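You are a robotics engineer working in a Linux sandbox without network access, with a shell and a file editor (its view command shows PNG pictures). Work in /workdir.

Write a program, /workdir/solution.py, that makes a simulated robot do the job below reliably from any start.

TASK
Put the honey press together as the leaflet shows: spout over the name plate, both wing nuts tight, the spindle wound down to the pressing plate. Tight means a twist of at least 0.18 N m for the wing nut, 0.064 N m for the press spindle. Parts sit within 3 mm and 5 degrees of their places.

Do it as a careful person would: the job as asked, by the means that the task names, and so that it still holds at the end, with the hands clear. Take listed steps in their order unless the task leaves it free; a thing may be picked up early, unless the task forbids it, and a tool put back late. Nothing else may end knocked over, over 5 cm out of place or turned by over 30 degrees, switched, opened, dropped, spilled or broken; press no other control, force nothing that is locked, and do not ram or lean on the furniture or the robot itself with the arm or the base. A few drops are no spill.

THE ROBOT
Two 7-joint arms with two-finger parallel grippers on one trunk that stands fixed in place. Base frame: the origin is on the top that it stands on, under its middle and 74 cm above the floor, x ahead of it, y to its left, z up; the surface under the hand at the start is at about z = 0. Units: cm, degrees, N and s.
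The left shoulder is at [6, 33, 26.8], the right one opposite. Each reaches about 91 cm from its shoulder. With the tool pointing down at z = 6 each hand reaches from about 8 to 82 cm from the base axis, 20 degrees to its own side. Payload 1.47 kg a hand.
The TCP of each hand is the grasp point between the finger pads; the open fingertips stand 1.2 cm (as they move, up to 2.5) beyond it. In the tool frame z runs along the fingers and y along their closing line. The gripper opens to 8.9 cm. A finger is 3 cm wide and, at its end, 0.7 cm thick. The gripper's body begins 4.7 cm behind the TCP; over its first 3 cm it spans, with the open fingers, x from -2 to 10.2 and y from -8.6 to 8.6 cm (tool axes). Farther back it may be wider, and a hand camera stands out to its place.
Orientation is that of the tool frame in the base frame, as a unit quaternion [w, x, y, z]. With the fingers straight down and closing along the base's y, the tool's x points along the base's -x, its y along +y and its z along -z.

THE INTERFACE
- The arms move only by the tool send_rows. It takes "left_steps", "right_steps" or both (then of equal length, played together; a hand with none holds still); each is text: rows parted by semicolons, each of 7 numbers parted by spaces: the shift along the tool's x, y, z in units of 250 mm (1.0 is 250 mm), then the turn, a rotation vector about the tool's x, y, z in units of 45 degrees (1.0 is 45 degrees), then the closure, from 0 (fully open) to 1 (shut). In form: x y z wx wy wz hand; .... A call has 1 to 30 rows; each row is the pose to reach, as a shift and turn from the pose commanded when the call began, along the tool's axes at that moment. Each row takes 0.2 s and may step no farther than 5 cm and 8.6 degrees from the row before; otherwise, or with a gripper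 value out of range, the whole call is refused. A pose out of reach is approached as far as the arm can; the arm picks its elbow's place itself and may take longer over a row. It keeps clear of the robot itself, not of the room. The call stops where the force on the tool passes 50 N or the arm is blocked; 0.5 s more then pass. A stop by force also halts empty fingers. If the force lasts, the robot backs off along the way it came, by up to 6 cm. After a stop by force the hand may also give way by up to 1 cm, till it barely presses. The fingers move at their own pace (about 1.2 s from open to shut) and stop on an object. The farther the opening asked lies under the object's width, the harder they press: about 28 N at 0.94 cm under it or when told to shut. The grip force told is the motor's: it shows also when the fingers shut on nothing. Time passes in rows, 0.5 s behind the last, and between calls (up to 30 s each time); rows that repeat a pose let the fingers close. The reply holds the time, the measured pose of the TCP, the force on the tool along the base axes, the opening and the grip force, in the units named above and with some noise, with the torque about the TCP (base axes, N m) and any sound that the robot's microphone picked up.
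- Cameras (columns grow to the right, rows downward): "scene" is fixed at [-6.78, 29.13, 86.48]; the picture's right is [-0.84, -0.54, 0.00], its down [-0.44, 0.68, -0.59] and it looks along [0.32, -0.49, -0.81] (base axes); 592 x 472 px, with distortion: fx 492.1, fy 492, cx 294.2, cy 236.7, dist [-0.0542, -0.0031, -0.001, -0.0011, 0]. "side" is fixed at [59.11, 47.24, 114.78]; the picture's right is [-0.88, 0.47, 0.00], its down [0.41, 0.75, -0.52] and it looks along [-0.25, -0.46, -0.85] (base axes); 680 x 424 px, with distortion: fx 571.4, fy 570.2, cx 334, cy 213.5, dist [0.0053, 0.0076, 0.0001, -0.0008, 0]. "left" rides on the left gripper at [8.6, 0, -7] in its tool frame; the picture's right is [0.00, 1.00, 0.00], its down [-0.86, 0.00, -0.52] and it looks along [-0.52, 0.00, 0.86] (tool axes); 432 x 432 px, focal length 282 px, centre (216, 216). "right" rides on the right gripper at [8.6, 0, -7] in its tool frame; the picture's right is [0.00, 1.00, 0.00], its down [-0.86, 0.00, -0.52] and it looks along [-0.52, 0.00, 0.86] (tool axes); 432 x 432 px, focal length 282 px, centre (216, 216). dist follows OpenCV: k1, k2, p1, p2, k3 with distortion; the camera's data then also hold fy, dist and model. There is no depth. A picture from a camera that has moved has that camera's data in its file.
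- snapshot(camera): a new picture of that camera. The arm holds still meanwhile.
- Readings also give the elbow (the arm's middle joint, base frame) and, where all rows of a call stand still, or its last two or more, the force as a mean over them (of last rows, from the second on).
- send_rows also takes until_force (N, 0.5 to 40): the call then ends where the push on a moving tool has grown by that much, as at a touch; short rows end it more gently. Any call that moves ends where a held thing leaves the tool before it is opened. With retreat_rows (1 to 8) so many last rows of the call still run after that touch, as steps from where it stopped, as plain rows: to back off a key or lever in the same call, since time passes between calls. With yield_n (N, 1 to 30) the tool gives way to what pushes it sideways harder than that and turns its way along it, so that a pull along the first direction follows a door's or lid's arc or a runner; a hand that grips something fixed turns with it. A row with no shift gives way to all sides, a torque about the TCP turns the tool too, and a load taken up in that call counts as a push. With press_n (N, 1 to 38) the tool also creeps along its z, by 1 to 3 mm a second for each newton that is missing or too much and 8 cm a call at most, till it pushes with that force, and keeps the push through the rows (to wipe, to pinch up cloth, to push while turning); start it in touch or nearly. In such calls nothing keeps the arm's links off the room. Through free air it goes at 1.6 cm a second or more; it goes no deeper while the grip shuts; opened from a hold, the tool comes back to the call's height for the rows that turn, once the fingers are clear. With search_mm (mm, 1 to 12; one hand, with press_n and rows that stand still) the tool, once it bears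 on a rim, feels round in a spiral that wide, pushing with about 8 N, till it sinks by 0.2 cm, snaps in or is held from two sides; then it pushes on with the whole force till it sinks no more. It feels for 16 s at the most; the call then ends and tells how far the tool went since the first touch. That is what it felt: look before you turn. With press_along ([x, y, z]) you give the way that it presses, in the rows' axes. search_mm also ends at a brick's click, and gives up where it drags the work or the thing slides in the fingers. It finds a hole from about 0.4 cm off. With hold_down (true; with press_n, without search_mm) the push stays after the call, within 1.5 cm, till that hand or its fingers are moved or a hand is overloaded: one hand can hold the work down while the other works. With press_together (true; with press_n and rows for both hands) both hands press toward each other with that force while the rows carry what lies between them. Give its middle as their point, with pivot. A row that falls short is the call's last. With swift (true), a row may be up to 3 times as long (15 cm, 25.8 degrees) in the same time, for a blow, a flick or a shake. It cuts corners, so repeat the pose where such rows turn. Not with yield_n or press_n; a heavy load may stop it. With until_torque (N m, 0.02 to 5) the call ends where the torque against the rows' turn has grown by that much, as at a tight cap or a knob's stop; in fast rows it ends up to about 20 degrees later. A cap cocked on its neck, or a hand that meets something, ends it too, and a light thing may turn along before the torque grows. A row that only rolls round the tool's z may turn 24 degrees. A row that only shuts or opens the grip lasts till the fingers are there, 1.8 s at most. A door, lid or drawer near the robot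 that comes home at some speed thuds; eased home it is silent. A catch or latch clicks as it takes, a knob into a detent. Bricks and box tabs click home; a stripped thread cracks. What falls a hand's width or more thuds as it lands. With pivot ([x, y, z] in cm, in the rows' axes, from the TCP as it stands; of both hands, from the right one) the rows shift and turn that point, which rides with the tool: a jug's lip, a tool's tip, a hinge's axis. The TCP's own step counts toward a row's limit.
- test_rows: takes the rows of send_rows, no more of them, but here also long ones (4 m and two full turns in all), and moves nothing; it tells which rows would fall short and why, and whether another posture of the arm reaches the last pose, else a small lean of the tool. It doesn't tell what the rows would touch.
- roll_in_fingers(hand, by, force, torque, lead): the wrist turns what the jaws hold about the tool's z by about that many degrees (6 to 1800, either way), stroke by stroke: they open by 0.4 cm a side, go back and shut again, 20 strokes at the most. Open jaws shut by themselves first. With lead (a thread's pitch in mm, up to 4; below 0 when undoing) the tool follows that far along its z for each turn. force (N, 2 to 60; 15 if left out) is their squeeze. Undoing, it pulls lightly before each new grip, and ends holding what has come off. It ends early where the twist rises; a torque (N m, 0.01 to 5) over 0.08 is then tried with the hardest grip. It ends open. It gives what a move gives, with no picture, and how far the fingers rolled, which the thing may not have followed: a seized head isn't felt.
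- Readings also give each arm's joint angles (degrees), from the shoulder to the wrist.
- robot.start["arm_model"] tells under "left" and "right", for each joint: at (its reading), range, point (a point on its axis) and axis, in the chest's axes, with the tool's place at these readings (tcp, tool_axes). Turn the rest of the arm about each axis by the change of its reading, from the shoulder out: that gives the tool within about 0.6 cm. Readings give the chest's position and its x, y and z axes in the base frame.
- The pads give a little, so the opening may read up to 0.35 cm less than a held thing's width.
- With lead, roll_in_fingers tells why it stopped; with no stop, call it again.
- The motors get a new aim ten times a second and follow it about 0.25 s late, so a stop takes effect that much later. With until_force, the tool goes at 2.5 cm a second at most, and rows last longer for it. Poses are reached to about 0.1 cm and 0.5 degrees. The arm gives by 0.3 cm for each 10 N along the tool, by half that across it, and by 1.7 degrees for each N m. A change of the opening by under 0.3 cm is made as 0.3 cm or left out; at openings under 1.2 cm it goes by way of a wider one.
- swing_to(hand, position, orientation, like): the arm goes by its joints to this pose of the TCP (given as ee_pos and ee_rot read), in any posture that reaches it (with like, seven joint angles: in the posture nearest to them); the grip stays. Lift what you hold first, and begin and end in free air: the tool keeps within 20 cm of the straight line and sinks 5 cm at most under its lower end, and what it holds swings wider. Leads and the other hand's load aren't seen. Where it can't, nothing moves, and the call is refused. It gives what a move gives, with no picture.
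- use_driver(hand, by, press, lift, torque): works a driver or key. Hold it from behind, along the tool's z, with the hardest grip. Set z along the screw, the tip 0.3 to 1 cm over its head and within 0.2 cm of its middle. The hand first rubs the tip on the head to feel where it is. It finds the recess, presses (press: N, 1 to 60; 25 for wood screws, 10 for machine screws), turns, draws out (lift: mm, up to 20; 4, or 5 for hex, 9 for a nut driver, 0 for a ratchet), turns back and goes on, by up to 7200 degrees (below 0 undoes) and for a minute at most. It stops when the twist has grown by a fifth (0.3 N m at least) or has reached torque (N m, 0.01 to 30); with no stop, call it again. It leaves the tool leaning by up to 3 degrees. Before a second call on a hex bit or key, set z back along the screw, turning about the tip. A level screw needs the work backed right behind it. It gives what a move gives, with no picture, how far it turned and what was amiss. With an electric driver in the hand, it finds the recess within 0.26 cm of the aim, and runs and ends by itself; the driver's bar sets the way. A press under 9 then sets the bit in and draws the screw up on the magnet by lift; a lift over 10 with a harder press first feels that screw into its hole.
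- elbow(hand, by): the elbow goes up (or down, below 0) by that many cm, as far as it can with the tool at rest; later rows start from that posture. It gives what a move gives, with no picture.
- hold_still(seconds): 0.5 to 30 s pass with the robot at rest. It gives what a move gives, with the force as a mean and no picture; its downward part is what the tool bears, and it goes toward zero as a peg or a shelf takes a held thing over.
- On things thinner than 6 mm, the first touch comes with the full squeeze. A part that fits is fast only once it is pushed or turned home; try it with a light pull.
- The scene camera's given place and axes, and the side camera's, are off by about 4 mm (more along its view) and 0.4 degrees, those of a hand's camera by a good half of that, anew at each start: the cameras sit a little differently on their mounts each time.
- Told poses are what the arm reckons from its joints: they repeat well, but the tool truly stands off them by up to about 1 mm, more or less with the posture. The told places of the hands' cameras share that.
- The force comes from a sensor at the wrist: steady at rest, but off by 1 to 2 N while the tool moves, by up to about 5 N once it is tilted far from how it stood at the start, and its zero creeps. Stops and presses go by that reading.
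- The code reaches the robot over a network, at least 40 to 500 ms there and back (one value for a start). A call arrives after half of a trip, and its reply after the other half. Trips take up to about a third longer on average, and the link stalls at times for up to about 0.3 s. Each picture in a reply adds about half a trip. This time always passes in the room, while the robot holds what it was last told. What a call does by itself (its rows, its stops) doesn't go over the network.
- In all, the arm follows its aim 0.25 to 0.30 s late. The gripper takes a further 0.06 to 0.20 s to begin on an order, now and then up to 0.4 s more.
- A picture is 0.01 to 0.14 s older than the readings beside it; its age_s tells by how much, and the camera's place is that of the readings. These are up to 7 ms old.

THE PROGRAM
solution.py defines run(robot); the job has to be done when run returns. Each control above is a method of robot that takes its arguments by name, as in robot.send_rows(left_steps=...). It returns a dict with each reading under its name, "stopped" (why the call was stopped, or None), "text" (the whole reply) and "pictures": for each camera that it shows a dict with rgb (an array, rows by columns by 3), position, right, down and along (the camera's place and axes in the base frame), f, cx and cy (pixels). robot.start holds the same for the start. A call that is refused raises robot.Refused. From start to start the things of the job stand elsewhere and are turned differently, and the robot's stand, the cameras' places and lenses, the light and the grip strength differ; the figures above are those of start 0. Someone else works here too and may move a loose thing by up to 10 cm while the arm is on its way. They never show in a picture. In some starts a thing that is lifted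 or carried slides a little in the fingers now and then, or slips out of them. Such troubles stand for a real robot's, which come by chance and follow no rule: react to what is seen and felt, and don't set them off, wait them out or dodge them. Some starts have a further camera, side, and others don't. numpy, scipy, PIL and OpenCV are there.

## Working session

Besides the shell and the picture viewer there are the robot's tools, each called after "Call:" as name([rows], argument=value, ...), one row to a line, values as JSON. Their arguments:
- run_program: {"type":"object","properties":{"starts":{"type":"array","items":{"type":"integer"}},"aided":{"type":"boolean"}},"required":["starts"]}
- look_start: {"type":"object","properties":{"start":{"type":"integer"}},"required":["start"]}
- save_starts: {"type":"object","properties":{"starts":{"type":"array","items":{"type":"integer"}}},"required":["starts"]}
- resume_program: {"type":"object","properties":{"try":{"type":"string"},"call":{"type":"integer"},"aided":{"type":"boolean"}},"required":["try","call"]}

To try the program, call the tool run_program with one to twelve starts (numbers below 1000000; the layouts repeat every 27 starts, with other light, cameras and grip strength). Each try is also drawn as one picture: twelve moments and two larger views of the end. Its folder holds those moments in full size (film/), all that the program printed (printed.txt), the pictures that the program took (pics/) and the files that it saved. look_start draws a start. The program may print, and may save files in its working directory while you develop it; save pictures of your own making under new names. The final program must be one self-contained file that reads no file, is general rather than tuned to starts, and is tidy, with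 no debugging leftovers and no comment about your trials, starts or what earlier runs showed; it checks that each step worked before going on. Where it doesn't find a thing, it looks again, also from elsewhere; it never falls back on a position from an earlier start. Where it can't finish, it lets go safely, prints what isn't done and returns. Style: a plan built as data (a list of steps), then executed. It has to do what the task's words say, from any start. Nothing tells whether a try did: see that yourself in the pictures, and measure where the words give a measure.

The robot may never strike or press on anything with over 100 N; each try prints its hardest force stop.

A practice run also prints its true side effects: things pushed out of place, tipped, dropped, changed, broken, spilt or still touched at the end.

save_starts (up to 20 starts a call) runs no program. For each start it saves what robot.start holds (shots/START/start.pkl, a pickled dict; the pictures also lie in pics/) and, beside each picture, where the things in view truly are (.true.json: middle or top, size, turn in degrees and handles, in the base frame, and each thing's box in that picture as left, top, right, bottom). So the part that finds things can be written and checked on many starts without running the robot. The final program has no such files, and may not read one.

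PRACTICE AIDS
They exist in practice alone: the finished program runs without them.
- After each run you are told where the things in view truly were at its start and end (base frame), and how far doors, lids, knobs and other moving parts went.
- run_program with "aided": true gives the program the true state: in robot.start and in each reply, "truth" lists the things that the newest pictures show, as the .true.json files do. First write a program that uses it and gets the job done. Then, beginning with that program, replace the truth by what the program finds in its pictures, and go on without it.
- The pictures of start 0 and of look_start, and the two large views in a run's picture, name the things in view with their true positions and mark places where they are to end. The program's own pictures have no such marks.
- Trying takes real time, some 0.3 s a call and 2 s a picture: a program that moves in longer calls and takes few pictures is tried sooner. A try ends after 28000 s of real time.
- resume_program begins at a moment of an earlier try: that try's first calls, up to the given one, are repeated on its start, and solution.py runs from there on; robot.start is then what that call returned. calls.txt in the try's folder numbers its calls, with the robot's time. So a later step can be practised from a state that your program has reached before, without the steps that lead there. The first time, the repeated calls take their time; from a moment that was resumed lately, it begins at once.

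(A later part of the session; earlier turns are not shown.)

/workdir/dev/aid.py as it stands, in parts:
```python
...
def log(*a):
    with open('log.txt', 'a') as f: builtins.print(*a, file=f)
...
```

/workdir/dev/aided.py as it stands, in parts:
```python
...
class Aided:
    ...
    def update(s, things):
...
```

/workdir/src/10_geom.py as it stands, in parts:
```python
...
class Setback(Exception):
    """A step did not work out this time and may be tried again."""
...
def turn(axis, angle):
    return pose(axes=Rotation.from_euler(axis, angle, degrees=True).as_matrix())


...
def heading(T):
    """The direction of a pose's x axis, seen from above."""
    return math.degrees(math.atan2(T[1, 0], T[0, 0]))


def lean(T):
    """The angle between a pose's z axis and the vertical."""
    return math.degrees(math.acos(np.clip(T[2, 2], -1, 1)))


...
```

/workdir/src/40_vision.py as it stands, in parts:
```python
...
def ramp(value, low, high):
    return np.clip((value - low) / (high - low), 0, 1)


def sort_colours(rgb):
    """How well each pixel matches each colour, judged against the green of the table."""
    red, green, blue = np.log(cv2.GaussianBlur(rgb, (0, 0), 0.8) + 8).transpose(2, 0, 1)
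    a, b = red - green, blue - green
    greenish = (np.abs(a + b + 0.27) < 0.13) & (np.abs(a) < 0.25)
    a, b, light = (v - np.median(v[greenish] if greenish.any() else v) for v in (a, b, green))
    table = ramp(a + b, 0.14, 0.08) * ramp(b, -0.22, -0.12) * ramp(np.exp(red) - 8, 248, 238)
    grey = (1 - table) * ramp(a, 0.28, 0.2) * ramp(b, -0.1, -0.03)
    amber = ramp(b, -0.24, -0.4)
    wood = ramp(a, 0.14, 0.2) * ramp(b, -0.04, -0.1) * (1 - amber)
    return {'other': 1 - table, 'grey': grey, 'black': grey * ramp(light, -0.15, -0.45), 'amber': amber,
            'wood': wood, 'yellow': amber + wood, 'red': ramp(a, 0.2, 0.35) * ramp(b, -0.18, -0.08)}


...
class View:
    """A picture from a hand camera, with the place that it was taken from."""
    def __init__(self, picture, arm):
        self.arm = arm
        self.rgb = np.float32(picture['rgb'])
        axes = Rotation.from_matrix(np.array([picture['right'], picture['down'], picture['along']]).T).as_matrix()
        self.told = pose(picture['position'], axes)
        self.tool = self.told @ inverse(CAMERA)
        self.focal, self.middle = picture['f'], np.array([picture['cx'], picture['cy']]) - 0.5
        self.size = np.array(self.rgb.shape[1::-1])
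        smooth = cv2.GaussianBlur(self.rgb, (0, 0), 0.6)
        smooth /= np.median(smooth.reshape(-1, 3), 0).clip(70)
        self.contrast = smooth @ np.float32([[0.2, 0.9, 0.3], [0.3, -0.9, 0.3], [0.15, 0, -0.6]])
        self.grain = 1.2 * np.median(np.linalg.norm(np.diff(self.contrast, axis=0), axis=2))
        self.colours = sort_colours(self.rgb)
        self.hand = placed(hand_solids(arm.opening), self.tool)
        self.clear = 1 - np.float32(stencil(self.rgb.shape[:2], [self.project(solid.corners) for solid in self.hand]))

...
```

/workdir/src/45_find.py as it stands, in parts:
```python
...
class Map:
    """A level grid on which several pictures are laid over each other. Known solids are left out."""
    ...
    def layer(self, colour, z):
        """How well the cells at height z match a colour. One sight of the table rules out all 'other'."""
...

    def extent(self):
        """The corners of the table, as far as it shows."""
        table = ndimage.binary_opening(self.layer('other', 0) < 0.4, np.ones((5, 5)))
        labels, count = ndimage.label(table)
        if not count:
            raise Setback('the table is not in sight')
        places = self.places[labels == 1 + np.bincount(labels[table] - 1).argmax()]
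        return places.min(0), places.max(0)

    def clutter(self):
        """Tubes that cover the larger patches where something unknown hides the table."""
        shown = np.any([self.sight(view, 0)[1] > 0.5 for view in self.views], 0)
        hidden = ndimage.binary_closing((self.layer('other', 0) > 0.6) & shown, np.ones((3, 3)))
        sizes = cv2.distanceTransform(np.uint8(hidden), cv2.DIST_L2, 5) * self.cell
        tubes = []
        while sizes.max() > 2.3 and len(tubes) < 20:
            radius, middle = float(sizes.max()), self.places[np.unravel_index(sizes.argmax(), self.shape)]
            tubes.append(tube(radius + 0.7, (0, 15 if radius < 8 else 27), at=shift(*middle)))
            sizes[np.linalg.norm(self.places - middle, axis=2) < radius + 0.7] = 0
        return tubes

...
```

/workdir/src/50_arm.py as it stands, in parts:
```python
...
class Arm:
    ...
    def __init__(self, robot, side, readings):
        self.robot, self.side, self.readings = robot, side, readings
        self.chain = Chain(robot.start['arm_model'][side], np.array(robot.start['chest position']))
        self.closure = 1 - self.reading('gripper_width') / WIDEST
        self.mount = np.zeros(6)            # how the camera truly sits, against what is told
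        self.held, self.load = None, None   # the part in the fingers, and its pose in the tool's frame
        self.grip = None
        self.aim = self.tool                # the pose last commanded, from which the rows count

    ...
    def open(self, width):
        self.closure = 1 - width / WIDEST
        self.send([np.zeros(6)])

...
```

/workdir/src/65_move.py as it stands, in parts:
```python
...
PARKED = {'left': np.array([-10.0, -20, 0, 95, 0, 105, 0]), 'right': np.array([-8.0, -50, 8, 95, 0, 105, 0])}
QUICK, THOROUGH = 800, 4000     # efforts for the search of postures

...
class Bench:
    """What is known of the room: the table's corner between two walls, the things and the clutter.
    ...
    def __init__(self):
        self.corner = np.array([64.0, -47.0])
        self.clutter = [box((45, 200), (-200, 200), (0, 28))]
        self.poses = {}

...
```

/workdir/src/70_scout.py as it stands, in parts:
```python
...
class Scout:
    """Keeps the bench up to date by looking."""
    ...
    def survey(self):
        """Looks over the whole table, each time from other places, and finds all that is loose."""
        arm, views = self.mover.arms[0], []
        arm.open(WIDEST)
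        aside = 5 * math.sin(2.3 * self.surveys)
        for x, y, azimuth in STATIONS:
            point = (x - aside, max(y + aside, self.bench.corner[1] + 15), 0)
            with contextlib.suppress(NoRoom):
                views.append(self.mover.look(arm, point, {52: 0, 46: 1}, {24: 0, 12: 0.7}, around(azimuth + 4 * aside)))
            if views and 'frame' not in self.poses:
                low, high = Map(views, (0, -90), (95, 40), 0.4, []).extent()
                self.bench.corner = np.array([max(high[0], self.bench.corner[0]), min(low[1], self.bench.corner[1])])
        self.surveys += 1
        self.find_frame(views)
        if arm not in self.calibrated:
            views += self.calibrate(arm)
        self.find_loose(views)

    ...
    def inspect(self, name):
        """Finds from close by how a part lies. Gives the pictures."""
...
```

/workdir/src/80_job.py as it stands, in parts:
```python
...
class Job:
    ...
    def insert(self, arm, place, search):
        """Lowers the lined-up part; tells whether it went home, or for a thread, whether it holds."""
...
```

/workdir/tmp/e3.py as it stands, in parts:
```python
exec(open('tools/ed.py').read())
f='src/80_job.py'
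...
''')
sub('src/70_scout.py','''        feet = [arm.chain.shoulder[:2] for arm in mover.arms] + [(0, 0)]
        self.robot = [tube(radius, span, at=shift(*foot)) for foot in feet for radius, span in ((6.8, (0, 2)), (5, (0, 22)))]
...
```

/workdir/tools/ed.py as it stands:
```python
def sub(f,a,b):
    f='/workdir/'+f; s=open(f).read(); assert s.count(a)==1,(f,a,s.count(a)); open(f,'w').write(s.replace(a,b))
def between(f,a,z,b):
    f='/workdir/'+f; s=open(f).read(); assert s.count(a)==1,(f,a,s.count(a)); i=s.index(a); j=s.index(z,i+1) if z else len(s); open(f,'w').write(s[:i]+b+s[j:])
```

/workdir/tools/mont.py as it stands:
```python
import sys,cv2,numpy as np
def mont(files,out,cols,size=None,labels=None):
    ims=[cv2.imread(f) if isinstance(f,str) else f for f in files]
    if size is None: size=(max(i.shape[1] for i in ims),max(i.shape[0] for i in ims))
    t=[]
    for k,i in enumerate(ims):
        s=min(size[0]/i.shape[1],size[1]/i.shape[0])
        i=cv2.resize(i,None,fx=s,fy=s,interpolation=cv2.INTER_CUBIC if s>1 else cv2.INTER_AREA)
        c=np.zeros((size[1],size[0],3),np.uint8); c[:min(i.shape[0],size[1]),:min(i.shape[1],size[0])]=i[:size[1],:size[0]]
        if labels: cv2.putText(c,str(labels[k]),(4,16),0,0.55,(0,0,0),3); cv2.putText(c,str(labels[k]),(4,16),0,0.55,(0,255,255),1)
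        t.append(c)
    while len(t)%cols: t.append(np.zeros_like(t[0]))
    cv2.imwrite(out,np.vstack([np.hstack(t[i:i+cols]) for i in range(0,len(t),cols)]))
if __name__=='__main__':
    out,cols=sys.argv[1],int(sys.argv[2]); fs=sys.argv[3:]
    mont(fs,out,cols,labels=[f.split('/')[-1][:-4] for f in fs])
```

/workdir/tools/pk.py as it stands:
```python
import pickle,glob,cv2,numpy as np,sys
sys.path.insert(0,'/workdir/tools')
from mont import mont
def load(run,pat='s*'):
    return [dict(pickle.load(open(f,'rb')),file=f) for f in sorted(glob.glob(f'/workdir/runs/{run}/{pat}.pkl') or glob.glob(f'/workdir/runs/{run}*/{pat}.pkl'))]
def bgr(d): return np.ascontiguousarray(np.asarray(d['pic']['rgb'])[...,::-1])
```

```bash
cd /workdir && cat tools/dv.py | head -30; cat > tools/plain.py <<'E'
# replays pictures of an untraced run with the present src
import glob,json,os,types,sys
exec(''.join(open(f).read() for f in sorted(glob.glob('/workdir/src/*.py'))))
np.set_printoptions(precision=2,suppress=True,linewidth=170)
sys.path.insert(0,'/workdir/tools')
from mont import mont
def pics(run,side='right'): return sorted(int(os.path.basename(f).split('_')[0]) for f in glob.glob(f'/workdir/runs/{run}/pics/*_{side}.png'))
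def new_arm(): return types.SimpleNamespace(opening=8.88,mount=np.zeros(6),held=None,hues=0,chain=types.SimpleNamespace(shoulder=np.array([6,-33,26.8])))
def view(run,n,arm,side='right'):
    f=f'/workdir/runs/{run}/pics/{n:03d}_{side}.'; p=json.load(open(f+'json')); p['rgb']=cv2.imread(f+'png')[...,::-1].copy(); return View(p,arm)
def fmt(T): return '%s h%.0f l%.0f'%(T[:3,3].round(1),heading(T@turn('y',-90)) if lean(T)>45 else heading(T),lean(T))
class Eyes:
    """A mover that hands out recorded pictures."""
    def __init__(s,run,ns):
        s.run,s.ns,s.bench=run,list(ns),Bench(); s.arms=[new_arm(),new_arm()]; s.arms[1].chain.shoulder=np.array([6,33,26.8])
        class A: pass
        for k,a in enumerate(s.arms): b=A(); b.__dict__.update(vars(a)); b.open=lambda w:None; b.tool=np.eye(4); s.arms[k]=b
        s.seen=[]
    def look(s,arm,*a,**k): s.seen.append(view(s.run,s.ns.pop(0),arm)); return s.seen[-1]
def first_survey(run):
    m=Eyes(run,pics(run)[1:]); s=Scout(m); s.survey(); return s
E
cat > tmp/c4.py <<'E'
exec(open('/workdir/tools/plain.py').read())
run='034_start280'; s=first_survey(run); print(s.bench.corner,s.mover.arms[0].mount)
for n,T in s.poses.items(): print(n,fmt(T))
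_id=identify
def identify(*a):
    r=_id(*a); print('   ',[(fmt(f.pose),round(f.support,2),f.count) for f in r[:3]]); return r
def insp(ns,near):
    s.mover.ns=list(ns); name=min(('nut 1','nut 2'),key=lambda n:math.dist(s.poses[n][:2,3],near))
    try: V=s.inspect(name); print(ns,fmt(s.poses[name]),[round(v.grain,3) for v in V])
    except Setback as e: print(ns,e,[round(v.grain,3) for v in s.mover.seen[-2:]])
insp((81,89),(43,-9)); insp((96,103),(16,-28)); insp((160,167),(43,-9)); insp((211,219),(16,-28)); insp((264,271),(16,-28))
E
python3 tmp/c4.py
```

```text
import glob,json,sys,os
os.chdir('/workdir'); sys.path.insert(0,'/workdir/tools')
exec(''.join(open(f).read() for f in sorted(glob.glob('/workdir/src/*.py')))+open('/workdir/dev/aid.py').read())
from pk import load,bgr
from mont import mont
class FakeArm:
    def __init__(s,side): s.side=side; s.mount=np.zeros(6); s.opening=8.88
def views(run,pat='s*'):
    arms={n:FakeArm(n) for n in('left','right')}; V=[]
    for d in load(run,pat):
        if d['cam'] in arms:
            a=arms[d['cam']]; a.opening=d['reply'].get(d['cam']+'_gripper_width',8.88)
            v=View(d['pic'],a); v.tag=d['tag']; v.d=d; v.n=int(os.path.basename(d['file'])[1:].split('_')[0]); V.append(v)
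    return V
def overlay(v,items,size=600,pad=12,crop=True):
    px=[v.outline(s,inverse(v.camera)@T,step=3)[1] for s,T in items]
    A=np.concatenate(px) if px else []
    if crop and len(A): c=(A.min(0)+A.max(0))/2; h=(A.max(0)-A.min(0)).max()/2+pad
    else: c=v.middle; h=216
    k=size/(2*h); M=np.array([[k,0,size/2-k*c[0]],[0,k,size/2-k*c[1]]])
    im=cv2.warpAffine(np.uint8(v.rgb[...,::-1]),M,(size,size),flags=cv2.INTER_CUBIC)
    for j,P in enumerate(px):
        for p in P@M[:,:2].T+M[:,2]: cv2.circle(im,(int(p[0]*16),int(p[1]*16)),14,[(255,0,0),(255,0,255),(0,255,0)][j%3],-1,cv2.LINE_AA,4)
    return im
def truth(st):
    th={}
    for f in glob.glob(f'shots/{st}/pics/*.true.json'):
        for t in json.load(open(f))['things']: th[(t['name'],tuple(t['centre']))]=t
    return list(th.values())
RUNS=sorted(os.path.basename(r) for r in glob.glob('runs/01[23]_*'))
[ 67.6 -62.8] [-0.    0.14 -0.12 -0.07  0.12  0.05]
frame [ 28.1 -25.4   0. ] h-0 l0
leaflet [ 56.  -29.2   0.1] h-1 l1
rest [ 41.1 -23.1   0. ] h86 l0
basket [ 20.1 -47.4  -0. ] h0 l0
pan [17.4 -1.8  0. ] h76 l0
plate [ 36.5 -42.9  -0. ] h0 l0
bar [35.9 -3.5  0.1] h80 l0
spindle [ 41.  -23.3   0.9] h55 l1
nut 1 [44.2 -9.1  1. ] h-167 l93
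nut 2 [ 17.  -27.7   0.9] h178 l89
    [('[44.1 -9.1  1. ] h-168 l90', np.float64(0.57), 157), ('[43.7 -9.1  0.1] h120 l0', np.float64(0.26), 163)]
(81, 89) [44.1 -9.1  1. ] h-168 l90 [np.float32(0.01), np.float32(0.01)]
    [('[ 17.  -27.8   1. ] h178 l89', np.float64(0.56), 120), ('[ 16.2 -28.    0.1] h47 l1', np.float64(0.31), 126)]
(96, 103) [ 17.  -27.8   1. ] h178 l89 [np.float32(0.01), np.float32(0.01)]
    [('[44.1 -9.1  1. ] h-168 l91', np.float64(0.58), 157), ('[ 43.4 -10.    0.6] h58 l1', np.float64(0.25), 168)]
(160, 167) [44.1 -9.1  1. ] h-168 l91 [np.float32(0.01), np.float32(0.009)]
    [('[ 19.5 -31.8   0.9] h-168 l92', np.float64(0.56), 117), ('[ 19.1 -32.7   0.2] h66 l1', np.float64(0.25), 130)]
(211, 219) [ 19.5 -31.8   0.9] h-168 l92 [np.float32(0.012), np.float32(0.009)]
    [('[ 19.5 -31.8   1.1] h-168 l91', np.float64(0.57), 116), ('[ 18.7 -32.1   0.7] h84 l1', np.float64(0.31), 121)]
(264, 271) [ 19.5 -31.8   1.1] h-168 l91 [np.float32(0.011), np.float32(0.012)]
```

```bash
cd /workdir && cat > tmp/c4.py <<'E'
exec(open('/workdir/tools/plain.py').read())
run='034_start280'; s=first_survey(run); P=pics(run)
_id=identify
def identify(*a):
    r=_id(*a)
    if a[1]=='nut': print('   ',[(fmt(f.pose),round(float(f.support),2),round(float(f.score),2),f.count) for f in r[:4]])
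    return r
def surv(first):
    s.mover.ns=P[P.index(first):]; s.survey()
    for n,T in s.poses.items(): print(n,fmt(T),end='; ')
    print([(c.at[:2,3],round(c.radius,1)) for c in s.bench.clutter])
def insp(ns,name):
    s.mover.ns=list(ns)
    try: V=s.inspect(name); print(ns,fmt(s.poses[name]))
    except Setback as e: print(ns,e)
surv(126); insp((160,167),'nut 2'); surv(178); insp((211,219),'nut 2'); surv(230); insp((264,271),'nut 2')
E
python3 tmp/c4.py
```

```text
    [('[44.1 -8.9  0.9] h-164 l92', 0.54, 0.72, 187), ('[43.4 -9.2  0.4] h96 l0', 0.34, 0.64, 202), ('[ 19.  -31.7   0.6] h94 l1', 0.41, 0.34, 164), ('[ 19.3 -32.1   0.8] h179 l85', 0.55, 0.23, 156)]
    [('[43.4 -9.2  0.2] h105 l0', 0.37, 0.64, 107), ('[44.1 -9.   0.8] h-166 l91', 0.55, 0.42, 172), ('[ 19.  -31.7   0.6] h94 l1', 0.41, 0.34, 164), ('[ 19.3 -32.1   0.8] h179 l85', 0.55, 0.23, 156)]
frame [ 28.1 -25.4   0. ] h-0 l0; leaflet [ 56.  -29.2   0. ] h-1 l0; rest [ 41.1 -23.   -0. ] h86 l0; basket [ 20.1 -47.4  -0. ] h0 l0; pan [17.3 -1.8 -0. ] h75 l0; plate [ 36.5 -42.8   0. ] h0 l0; bar [35.8 -3.5 -0. ] h79 l0; spindle [ 41.2 -23.1   0.8] h56 l1; nut 1 [44.1 -8.9  0.9] h-164 l92; nut 2 [43.4 -9.2  0.2] h105 l0; [(array([57. , 38.1]), 10.3), (array([27.8, 41.3]), 6.0), (array([51.8, 47.3]), 5.1), (array([27. , 47.3]), 3.8), (array([34.2, 26.5]), 3.7), (array([ 6.2, 48.1]), 3.7), (array([57. , 48.5]), 3.6), (array([64.2, 45.7]), 3.5), (array([23.4, 45.7]), 3.3), (array([41.4, 38.5]), 3.3), (array([34.2, 22.5]), 3.2), (array([64.6, 30.9]), 3.1), (array([33.4, 44.9]), 3.0)]
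    [('[44.1 -9.1  1. ] h-168 l91', 0.59, 0.44, 131), ('[43.4 -9.7  0.3] h52 l0', 0.27, 0.57, 118), ('[37.1 -3.5  0.6] h43 l1', 0.24, 0.17, 96)]
(160, 167) the nut is no longer where it was
    [('[44.2 -9.   1.1] h-168 l95', 0.54, 0.74, 228), ('[43.7 -9.3  0.1] h94 l0', 0.35, 0.63, 242), ('[ 19.5 -31.9   0.7] h-176 l88', 0.53, 0.41, 160), ('[ 18.9 -31.6  -0. ] h78 l1', 0.4, 0.42, 165)]
    [('[44.2 -9.   1.1] h-168 l95', 0.54, 0.74, 228), ('[43.7 -9.3  0.1] h94 l0', 0.35, 0.63, 242), ('[ 18.9 -31.7  -0.1] h76 l1', 0.42, 0.42, 106), ('[ 19.5 -31.9   0.7] h-174 l88', 0.54, 0.2, 127)]
frame [ 28.1 -25.4   0. ] h-0 l0; leaflet [ 56.  -29.2   0. ] h-1 l1; rest [ 41.1 -23.   -0. ] h86 l0; basket [ 20.2 -47.4  -0. ] h0 l0; pan [17.4 -1.8  0. ] h76 l0; plate [ 36.5 -42.8  -0. ] h0 l0; bar [35.9 -3.5  0. ] h80 l0; spindle [ 41.  -23.1   0.8] h56 l1; nut 1 [ 19.5 -31.9   0.7] h-176 l88; nut 2 [ 18.9 -31.7  -0.1] h76 l1; [(array([54.2, 35.3]), 7.2), (array([28.2, 42.1]), 6.7), (array([61.4, 34.1]), 6.1), (array([41.4, 39.3]), 3.9), (array([23. , 46.5]), 3.5), (array([27.8, 48.9]), 3.3), (array([32.6, 24.9]), 3.1), (array([49.8, 41.3]), 3.0)]
    [('[ 19.5 -31.8   0.8] h-168 l90', 0.54, 0.4, 94), ('[ 18.8 -32.3   0.4] h66 l0', 0.31, 0.62, 97)]
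(211, 219) the nut is no longer where it was
    [('[44.1 -9.   1. ] h-166 l92', 0.53, 0.75, 182), ('[ 19.4 -31.7   0.7] h-170 l87', 0.57, 0.56, 158), ('[43.5 -9.2  0.5] h106 l0', 0.32, 0.67, 197), ('[ 18.8 -31.8   0.5] h95 l0', 0.37, 0.55, 168)]
    [('[ 19.4 -31.7   0.7] h-170 l87', 0.57, 0.56, 158), ('[ 18.8 -31.8   0.5] h95 l0', 0.37, 0.55, 168), ('[42.9 -9.3  1. ] h12 l88', 0.42, 0.42, 186), ('[42.7 -8.   0.2] h97 l0', 0.3, 0.36, 167)]
frame [ 28.1 -25.4   0. ] h-0 l0; leaflet [ 56.1 -29.2  -0. ] h-1 l0; rest [ 41.2 -23.   -0. ] h86 l0; basket [ 20.2 -47.4  -0. ] h0 l0; pan [17.3 -1.8 -0. ] h75 l0; plate [ 36.6 -42.8  -0. ] h0 l0; bar [35.9 -3.5 -0. ] h79 l0; spindle [ 41.1 -23.2   0.9] h55 l1; nut 1 [44.1 -9.   1. ] h-166 l92; nut 2 [ 19.4 -31.7   0.7] h-170 l87; [(array([56.2, 37.3]), 9.5), (array([28.2, 41.7]), 6.7), (array([52.6, 46.1]), 5.9), (array([27. , 48.5]), 3.9), (array([33.8, 25.7]), 3.7), (array([58.6, 46.5]), 3.6), (array([63.8, 31.3]), 3.5), (array([41.4, 38.5]), 3.3)]
    [('[ 19.5 -31.8   1. ] h-168 l91', 0.57, 0.79, 116), ('[ 18.7 -32.1   0.5] h81 l1', 0.31, 0.59, 123)]
(264, 271) [ 19.5 -31.8   1. ] h-168 l91
```

```bash
cd /workdir/runs/034_start280/pics; ls *.png | sort -n | awk -F_ '$1>640' | tr '\n' ' '; python3 - <<'E'
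import sys,glob; sys.path.insert(0,'/workdir/tools')
from mont import mont
import json
fs=[f for f in sorted(glob.glob('*t.png'),key=lambda f:int(f.split('_')[0])) if 780<int(f.split('_')[0])<960]
keep=[f for f in fs if json.load(open(f[:-3]+'json'))['position'][2]<40]
print([(f,json.load(open(f[:-3]+'json'))['position']) for f in keep])
mont(keep[:15],'/workdir/tmp/m.png',5,size=(340,340),labels=keep)
E
```

```text
646_right.png 649_right.png 781_right.png 787_right.png 792_right.png 799_right.png 809_right.png 812_right.png 828_right.png 833_right.png 838_right.png 843_right.png 848_right.png 854_right.png 859_right.png 866_right.png 875_right.png 878_right.png 895_right.png 900_right.png 905_right.png 910_right.png 915_right.png 920_right.png 925_right.png 931_right.png 956_right.png 961_right.png 966_right.png 971_right.png 976_right.png 981_right.png 986_right.png 993_right.png 1003_right.png 1008_right.png 1013_right.png 1018_right.png 1023_right.png 1028_right.png 1033_right.png 1040_right.png 1064_right.png 1070_right.png 1075_right.png 1080_right.png 1085_right.png 1090_right.png 1095_right.png 1102_right.png 1112_right.png 1117_right.png 1122_right.png 1127_right.png 1132_right.png 1137_right.png 1142_right.png 1149_right.png 1159_right.png 1164_right.png 1169_right.png 1175_right.png 1180_right.png 1185_right.png 1190_right.png 1197_right.png 1208_right.png 1213_right.png 1218_right.png 1223_right.png 1228_right.png 1233_right.png 1238_right.png 1246_right.png 1255_right.png 1260_right.png 1265_right.png 1270_right.png 1275_right.png 1280_right.png 1285_right.png 1292_right.png [('781_right.png', [22.87, -38.35, 32.88]), ('787_right.png', [33.28, -28.16, 32.81]), ('792_right.png', [15.0, -28.81, 29.47]), ('799_right.png', [26.59, -40.27, 27.34]), ('809_right.png',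 [14.92, -39.18, 33.24]), ('812_right.png', [14.72, -39.24, 14.76]), ('859_right.png', [26.58, -40.2, 27.37]), ('866_right.png', [15.18, -28.66, 29.51]), ('875_right.png', [14.89, -39.16, 33.33]), ('878_right.png', [14.78, -39.04, 14.82]), ('925_right.png', [30.53, -31.66, 28.48]), ('931_right.png', [16.2, -29.18, 24.71])]
```

View /workdir/tmp/m.png

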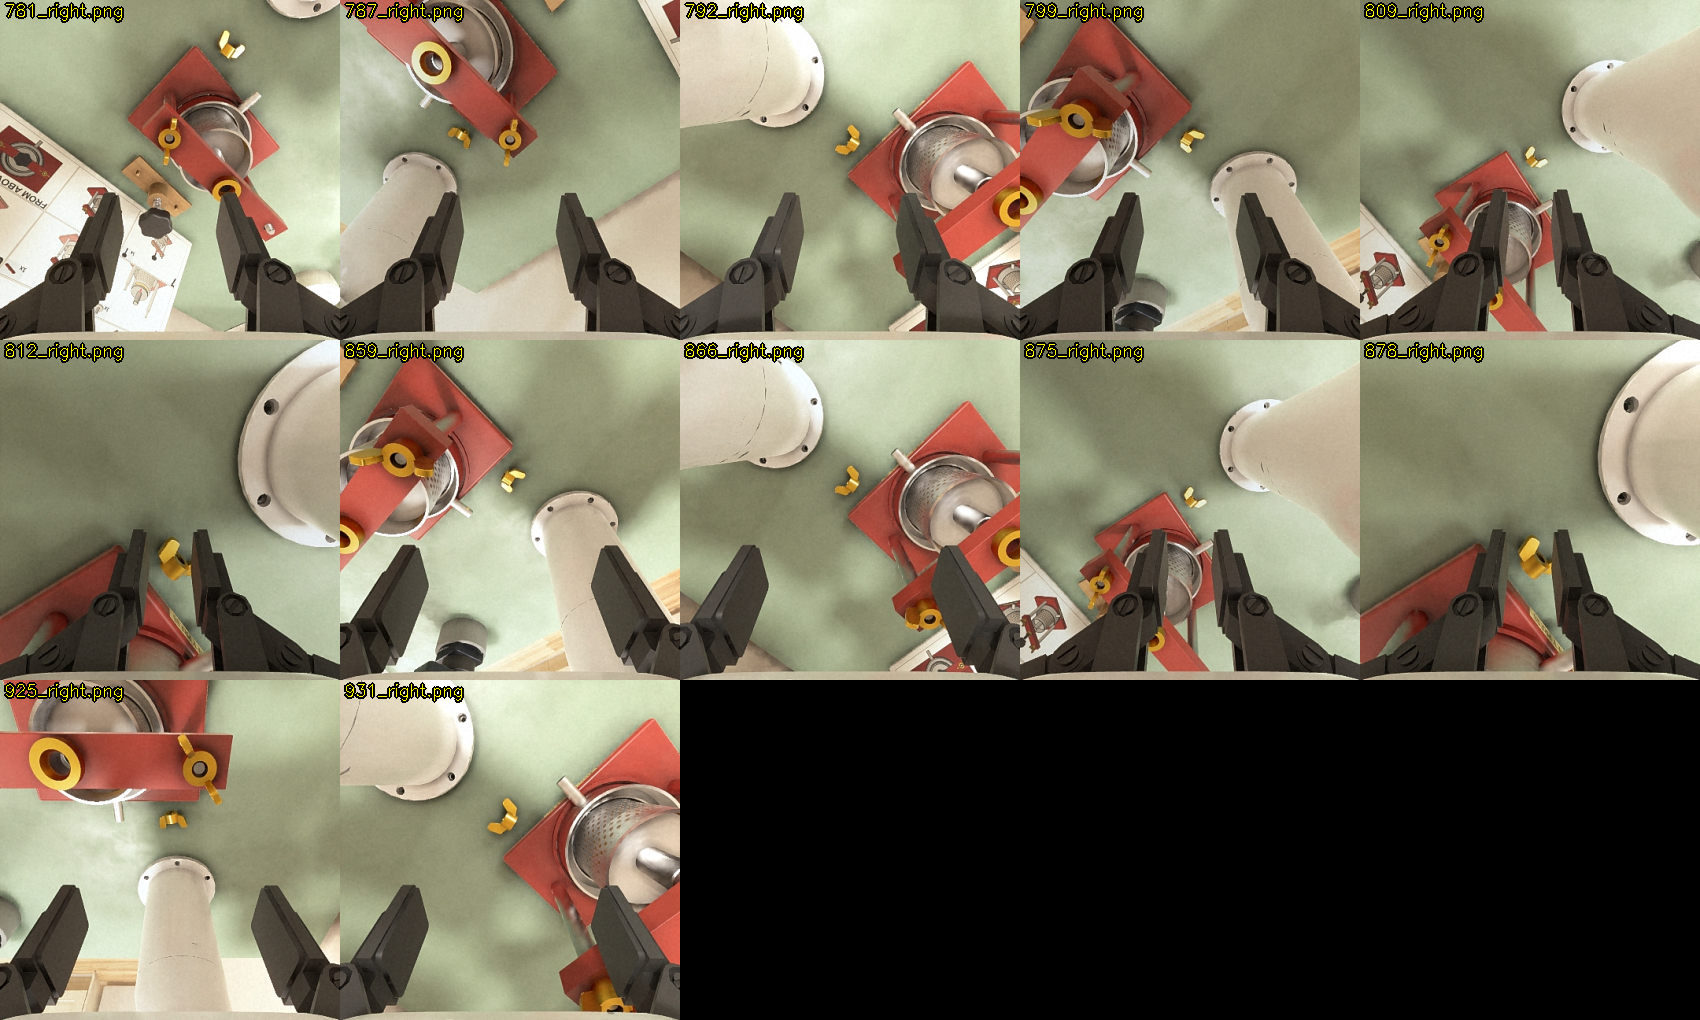

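```bash
cd /workdir && cat > tmp/e1.py <<'E'
exec(open('tools/ed.py').read())
between('src/40_vision.py','def sort_colours(rgb):',"    grey = (1 - table)",'''def sort_colours(rgb, hues):
    """How well each pixel matches each colour, judged against the green of the table.

    Whatever the camera's cast, that is the commonest greenish hue in the running count of its hues.
    """
    rgb = cv2.GaussianBlur(rgb, (0, 0), 0.8)
    red, green, blue = np.log(rgb + 8).transpose(2, 0, 1)
    a, b, unclipped = red - green, blue - green, ramp(rgb[..., ::2].max(2), 248, 238)
    weights = unclipped * ramp(a + b, 0.1, -0.25) ** 2
    hues += np.histogram2d(a.ravel(), b.ravel(), (HUES, HUES), weights=weights.ravel())[0]
    usual_a, usual_b = HUES[list(np.unravel_index(ndimage.gaussian_filter(hues, 1.5).argmax(), hues.shape))] + 0.01
    a, b = a - usual_a, b - usual_b
    greenish = (np.abs(a + b + 0.05) < 0.13) & (np.abs(a) < 0.2)
    a, b, light = (v - np.median(v[greenish] if greenish.any() else v) for v in (a, b, green))
    table = ramp(a + b, 0.14, 0.08) * ramp(b, -0.22, -0.12) * unclipped
''')
sub('src/40_vision.py','''pictures

def pick_up''','''pictures

HUES = np.linspace(-0.6, 0.6, 61)   # bins for the logarithms of red and of blue over green


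def pick_up''')
sub('src/40_vision.py','sort_colours(self.rgb)','sort_colours(self.rgb, arm.hues)')
sub('src/50_arm.py',"        self.held, self.load = None, None ","        self.hues = np.zeros((len(HUES) - 1,) * 2)\n        self.held, self.load = None, None ")
E
cat tools/ed.py; python3 tmp/e1.py; sed -n 1,40p src/40_vision.py; sed -i 's/hues=0/hues=np.zeros((60,60))/' tools/plain.py; sed -i 's/s.opening=8.88$/s.opening=8.88; s.hues=np.zeros((60,60))/' tools/dv.py; grep -n "hues" tools/*.py
```

```text
def sub(f,a,b):
    f='/workdir/'+f; s=open(f).read(); assert s.count(a)==1,(f,a,s.count(a)); open(f,'w').write(s.replace(a,b))
def between(f,a,z,b):
    f='/workdir/'+f; s=open(f).read(); assert s.count(a)==1,(f,a,s.count(a)); i=s.index(a); j=s.index(z,i+1) if z else len(s); open(f,'w').write(s[:i]+b+s[j:])

# ---------------------------------------------------------------------------- pictures

HUES = np.linspace(-0.6, 0.6, 61)   # bins for the logarithms of red and of blue over green


def pick_up(image, pixels):
    """The image's values at an array of pixel places, which has three axes."""
    pixels = np.float32(pixels)
    return cv2.remap(image, pixels[..., 0], pixels[..., 1], cv2.INTER_LINEAR, borderMode=cv2.BORDER_REPLICATE)


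def ramp(value, low, high):
    return np.clip((value - low) / (high - low), 0, 1)


def sort_colours(rgb, hues):
    """How well each pixel matches each colour, judged against the green of the table.

    Whatever the camera's cast, that is the commonest greenish hue in the running count of its hues.
    """
    rgb = cv2.GaussianBlur(rgb, (0, 0), 0.8)
    red, green, blue = np.log(rgb + 8).transpose(2, 0, 1)
    a, b, unclipped = red - green, blue - green, ramp(rgb[..., ::2].max(2), 248, 238)
    weights = unclipped * ramp(a + b, 0.1, -0.25) ** 2
    hues += np.histogram2d(a.ravel(), b.ravel(), (HUES, HUES), weights=weights.ravel())[0]
    usual_a, usual_b = HUES[list(np.unravel_index(ndimage.gaussian_filter(hues, 1.5).argmax(), hues.shape))] + 0.01
    a, b = a - usual_a, b - usual_b
    greenish = (np.abs(a + b + 0.05) < 0.13) & (np.abs(a) < 0.2)
    a, b, light = (v - np.median(v[greenish] if greenish.any() else v) for v in (a, b, green))
    table = ramp(a + b, 0.14, 0.08) * ramp(b, -0.22, -0.12) * unclipped
    grey = (1 - table) * ramp(a, 0.28, 0.2) * ramp(b, -0.1, -0.03)
    amber = ramp(b, -0.24, -0.4)
    wood = ramp(a, 0.14, 0.2) * ramp(b, -0.04, -0.1) * (1 - amber)
    return {'other': 1 - table, 'grey': grey, 'black': grey * ramp(light, -0.15, -0.45), 'amber': amber,
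            'wood': wood, 'yellow': amber + wood, 'red': ramp(a, 0.2, 0.35) * ramp(b, -0.18, -0.08)}


def stencil(shape, outlines):
    """A mask that is 1 within the hull of each set of pixel places."""
tools/dv.py:7:    def __init__(s,side): s.side=side; s.mount=np.zeros(6); s.opening=8.88; s.hues=np.zeros((60,60))
tools/plain.py:8:def new_arm(): return types.SimpleNamespace(opening=8.88,mount=np.zeros(6),held=None,hues=np.zeros((60,60)),chain=types.SimpleNamespace(shoulder=np.array([6,-33,26.8])))
```

```bash
cd /workdir && cat > tmp/e2.py <<'E'
exec(open('tools/ed.py').read())
sub('src/40_vision.py',"""    return {'other': 1 - table, 'grey': grey, 'black': grey * ramp(light, -0.15, -0.45), 'amber': amber,
            'wood': wood,""","""    return {'table': table, 'other': 1 - table, 'grey': grey, 'black': grey * ramp(light, -0.15, -0.45),
            'amber': amber, 'wood': wood,""")
between('src/45_find.py','    def extent(self):','    def clutter(self):','''    def corner(self):
        """The table's far right corner: where it ends along many of the rows, and along many of the columns."""
        table = ndimage.binary_opening(self.layer('table', 0) > 0.55, np.ones((5, 5)))
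        labels, count = ndimage.label(table)
        if not count:
            raise Setback('the table is not in sight')
        table = labels == 1 + np.bincount(labels[table] - 1).argmax()
        far = np.where(table, self.places[..., 0], -np.inf).max(1)[table.any(1)]
        right = np.where(table, self.places[..., 1], np.inf).min(0)[table.any(0)]
        return np.percentile(far, 90), np.percentile(right, 30)

''')
sub('src/70_scout.py','''                low, high = Map(views, (0, -90), (95, 40), 0.4, []).extent()
                self.bench.corner = np.array([max(high[0], self.bench.corner[0]), min(low[1], self.bench.corner[1])])
''','''                x, y = Map(views, (0, -90), (95, 40), 0.4, []).corner()
                self.bench.corner = np.array([max(x, NEAREST_CORNER[0]), min(y, NEAREST_CORNER[1])])
''')
sub('src/65_move.py',"np.array([64.0, -47.0])","np.array(NEAREST_CORNER)")
sub('src/65_move.py',"QUICK, THOROUGH =","NEAREST_CORNER = (64.0, -47.0)\nQUICK, THOROUGH =")
E
python3 tmp/e2.py; cat > tmp/c5.py <<'E'
exec(open('/workdir/tools/plain.py').read())
import re
def frame_of(st):
    for f in glob.glob(f'/workdir/shots/{st%27}/pics/*.true.json'):
        for t in json.load(open(f))['things']:
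            if t['name']=='honey press frame': return t['centre']
seen={}
for d in sorted(glob.glob('/workdir/runs/*_start*')):
    r=os.path.basename(d); st=int(r.split('start')[1])
    if int(r[:3])>=17 and len(pics(r))>=11 and os.path.exists(d+'/pics/000_left.png'): seen[st]=r
CAST={'n':(1,1,1),'w':(1.15,0.82,0.68),'c':(0.74,1,1.23)}
def cview(run,n,arm,g):
    f=f'/workdir/runs/{run}/pics/{n:03d}_right.'; p=json.load(open(f+'json')); p['rgb']=np.clip(cv2.imread(f+'png')[...,::-1]*np.array(g),0,255); return View(p,arm)
if __name__=='__main__':
  k=int(sys.argv[1])
  for st,r in list(seen.items())[k::2]:
    fx,fy,_=frame_of(st); out=''
    for c,g in CAST.items():
        if st in(273,217) and c!='n': continue
        arm=new_arm(); V=[]; C=[]
        for n in pics(r)[1:7]:
            V.append(cview(r,n,arm,g)); C.append(Map(V,(0,-90),(95,40),0.4,[]).corner())
        C=np.array(C)-[fx,fy]; out+=' | %s x %.1f max %.1f end %.1f y %.1f min %.1f end %.1f'%(c,C[0,0],C[:,0].max(),C[-1,0],C[0,1],C[:,1].min(),C[-1,1])
    print('%3d %5.1f'%(st,fy),out,flush=True)
E
export OMP_NUM_THREADS=1; time (python3 tmp/c5.py 0 > tmp/o0.txt & python3 tmp/c5.py 1 > tmp/o1.txt; wait); cat tmp/o0.txt tmp/o1.txt | wc -l; cat tmp/o0.txt tmp/o1.txt | sort -n | awk 'NR%4==0'; grep "^273\|^217" tmp/o?.txt
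```

```text
70
  3 -10.5  | n x 39.8 max 39.8 end 39.8 y -37.5 min -37.5 end -37.5 | w x 39.8 max 39.8 end 39.8 y -37.5 min -37.5 end -37.5 | c x 39.8 max 39.8 end 39.8 y -37.5 min -37.5 end -37.5
  7 -15.5  | n x 39.4 max 39.8 end 39.8 y -36.9 min -37.7 end -37.7 | w x 39.4 max 39.8 end 39.8 y -36.9 min -37.7 end -37.7 | c x 39.4 max 39.8 end 39.8 y -36.9 min -37.7 end -37.7
 11 -10.5  | n x 39.0 max 39.4 end 39.4 y -37.1 min -37.1 end -37.1 | w x 39.0 max 39.4 end 39.4 y -37.1 min -37.1 end -37.1 | c x 39.4 max 39.4 end 39.4 y -37.1 min -37.5 end -37.5
 15 -15.5  | n x 39.8 max 39.8 end 39.8 y -37.3 min -37.3 end -37.3 | w x 39.8 max 39.8 end 39.8 y -37.3 min -37.3 end -37.3 | c x 39.8 max 39.8 end 39.8 y -37.3 min -37.3 end -37.3
 19 -25.5  | n x 32.8 max 40.2 end 40.2 y -37.3 min -37.3 end -37.3 | w x 31.2 max 40.2 end 40.2 y -37.3 min -37.3 end -37.3 | c x 30.5 max 40.2 end 40.2 y -37.3 min -37.7 end -37.7
 23 -15.5  | n x 40.0 max 40.0 end 40.0 y -37.3 min -37.3 end -37.3 | w x 40.0 max 40.0 end 40.0 y -37.3 min -37.3 end -37.3 | c x 40.0 max 40.0 end 40.0 y -37.3 min -37.3 end -37.3
 29 -10.5  | n x 39.4 max 39.4 end 39.4 y -37.5 min -37.5 end -37.5 | w x 39.4 max 39.4 end 39.4 y -37.5 min -37.5 end -37.5 | c x 39.4 max 39.4 end 39.4 y -37.5 min -37.5 end -37.5
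 60 -10.5  | n x 39.4 max 39.8 end 39.8 y -37.5 min -37.5 end -37.5 | w x 39.8 max 39.8 end 39.8 y -37.5 min -37.5 end -37.5 | c x 39.4 max 39.8 end 39.8 y -37.5 min -37.5 end -37.5
112 -10.5  | n x 39.8 max 39.8 end 39.8 y -37.5 min -37.5 end -37.1 | w x 40.2 max 40.2 end 40.2 y -37.5 min -37.5 end -37.5 | c x 40.2 max 40.2 end 40.2 y -37.5 min -37.5 end -37.5
117 -15.5  | n x 39.0 max 39.0 end 39.0 y -36.9 min -36.9 end -36.9 | w x 39.0 max 39.0 end 39.0 y -36.9 min -36.9 end -36.9 | c x 39.0 max 39.0 end 39.0 y -36.9 min -37.3 end -37.3
126 -10.5  | n x 40.2 max 40.2 end 40.2 y -37.5 min -37.5 end -37.5 | w x 39.8 max 40.2 end 40.2 y -37.5 min -37.5 end -37.5 | c x 40.2 max 40.2 end 40.2 y -37.5 min -37.5 end -37.5
217 -10.5  | n x 40.2 max 40.2 end 40.2 y -37.9 min -37.9 end -37.5
228 -15.5  | n x 40.0 max 40.0 end 40.0 y -37.7 min -37.7 end -36.9 | w x 40.0 max 40.0 end 40.0 y -37.7 min -37.7 end -36.9 | c x 40.0 max 40.0 end 40.0 y -37.7 min -37.7 end -36.9
236 -10.5  | n x 40.2 max 40.2 end 40.2 y -37.5 min -37.5 end -37.5 | w x 40.2 max 40.2 end 40.2 y -37.5 min -37.5 end -37.5 | c x 40.2 max 40.2 end 40.2 y -37.5 min -37.5 end -37.5
273 -10.5  | n x 39.4 max 39.4 end 39.4 y -37.1 min -37.5 end -37.5
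277 -15.5  | n x 39.8 max 40.2 end 40.2 y -37.7 min -37.7 end -37.3 | w x 40.2 max 40.2 end 40.2 y -37.7 min -37.7 end -37.3 | c x 39.8 max 40.2 end 40.2 y -37.7 min -37.7 end -37.3
283 -25.5  | n x 29.6 max 39.8 end 39.7 y -36.9 min -37.3 end -37.3 | w x 29.6 max 39.8 end 39.7 y -36.9 min -37.3 end -37.3 | c x 29.6 max 39.8 end 39.7 y -36.9 min -37.3 end -37.3
tmp/o1.txt:217 -10.5  | n x 40.2 max 40.2 end 40.2 y -37.9 min -37.9 end -37.5
tmp/o1.txt:273 -10.5  | n x 39.4 max 39.4 end 39.4 y -37.1 min -37.5 end -37.5
real	0m38.914s
user	1m8.253s
sys	0m6.082s
```

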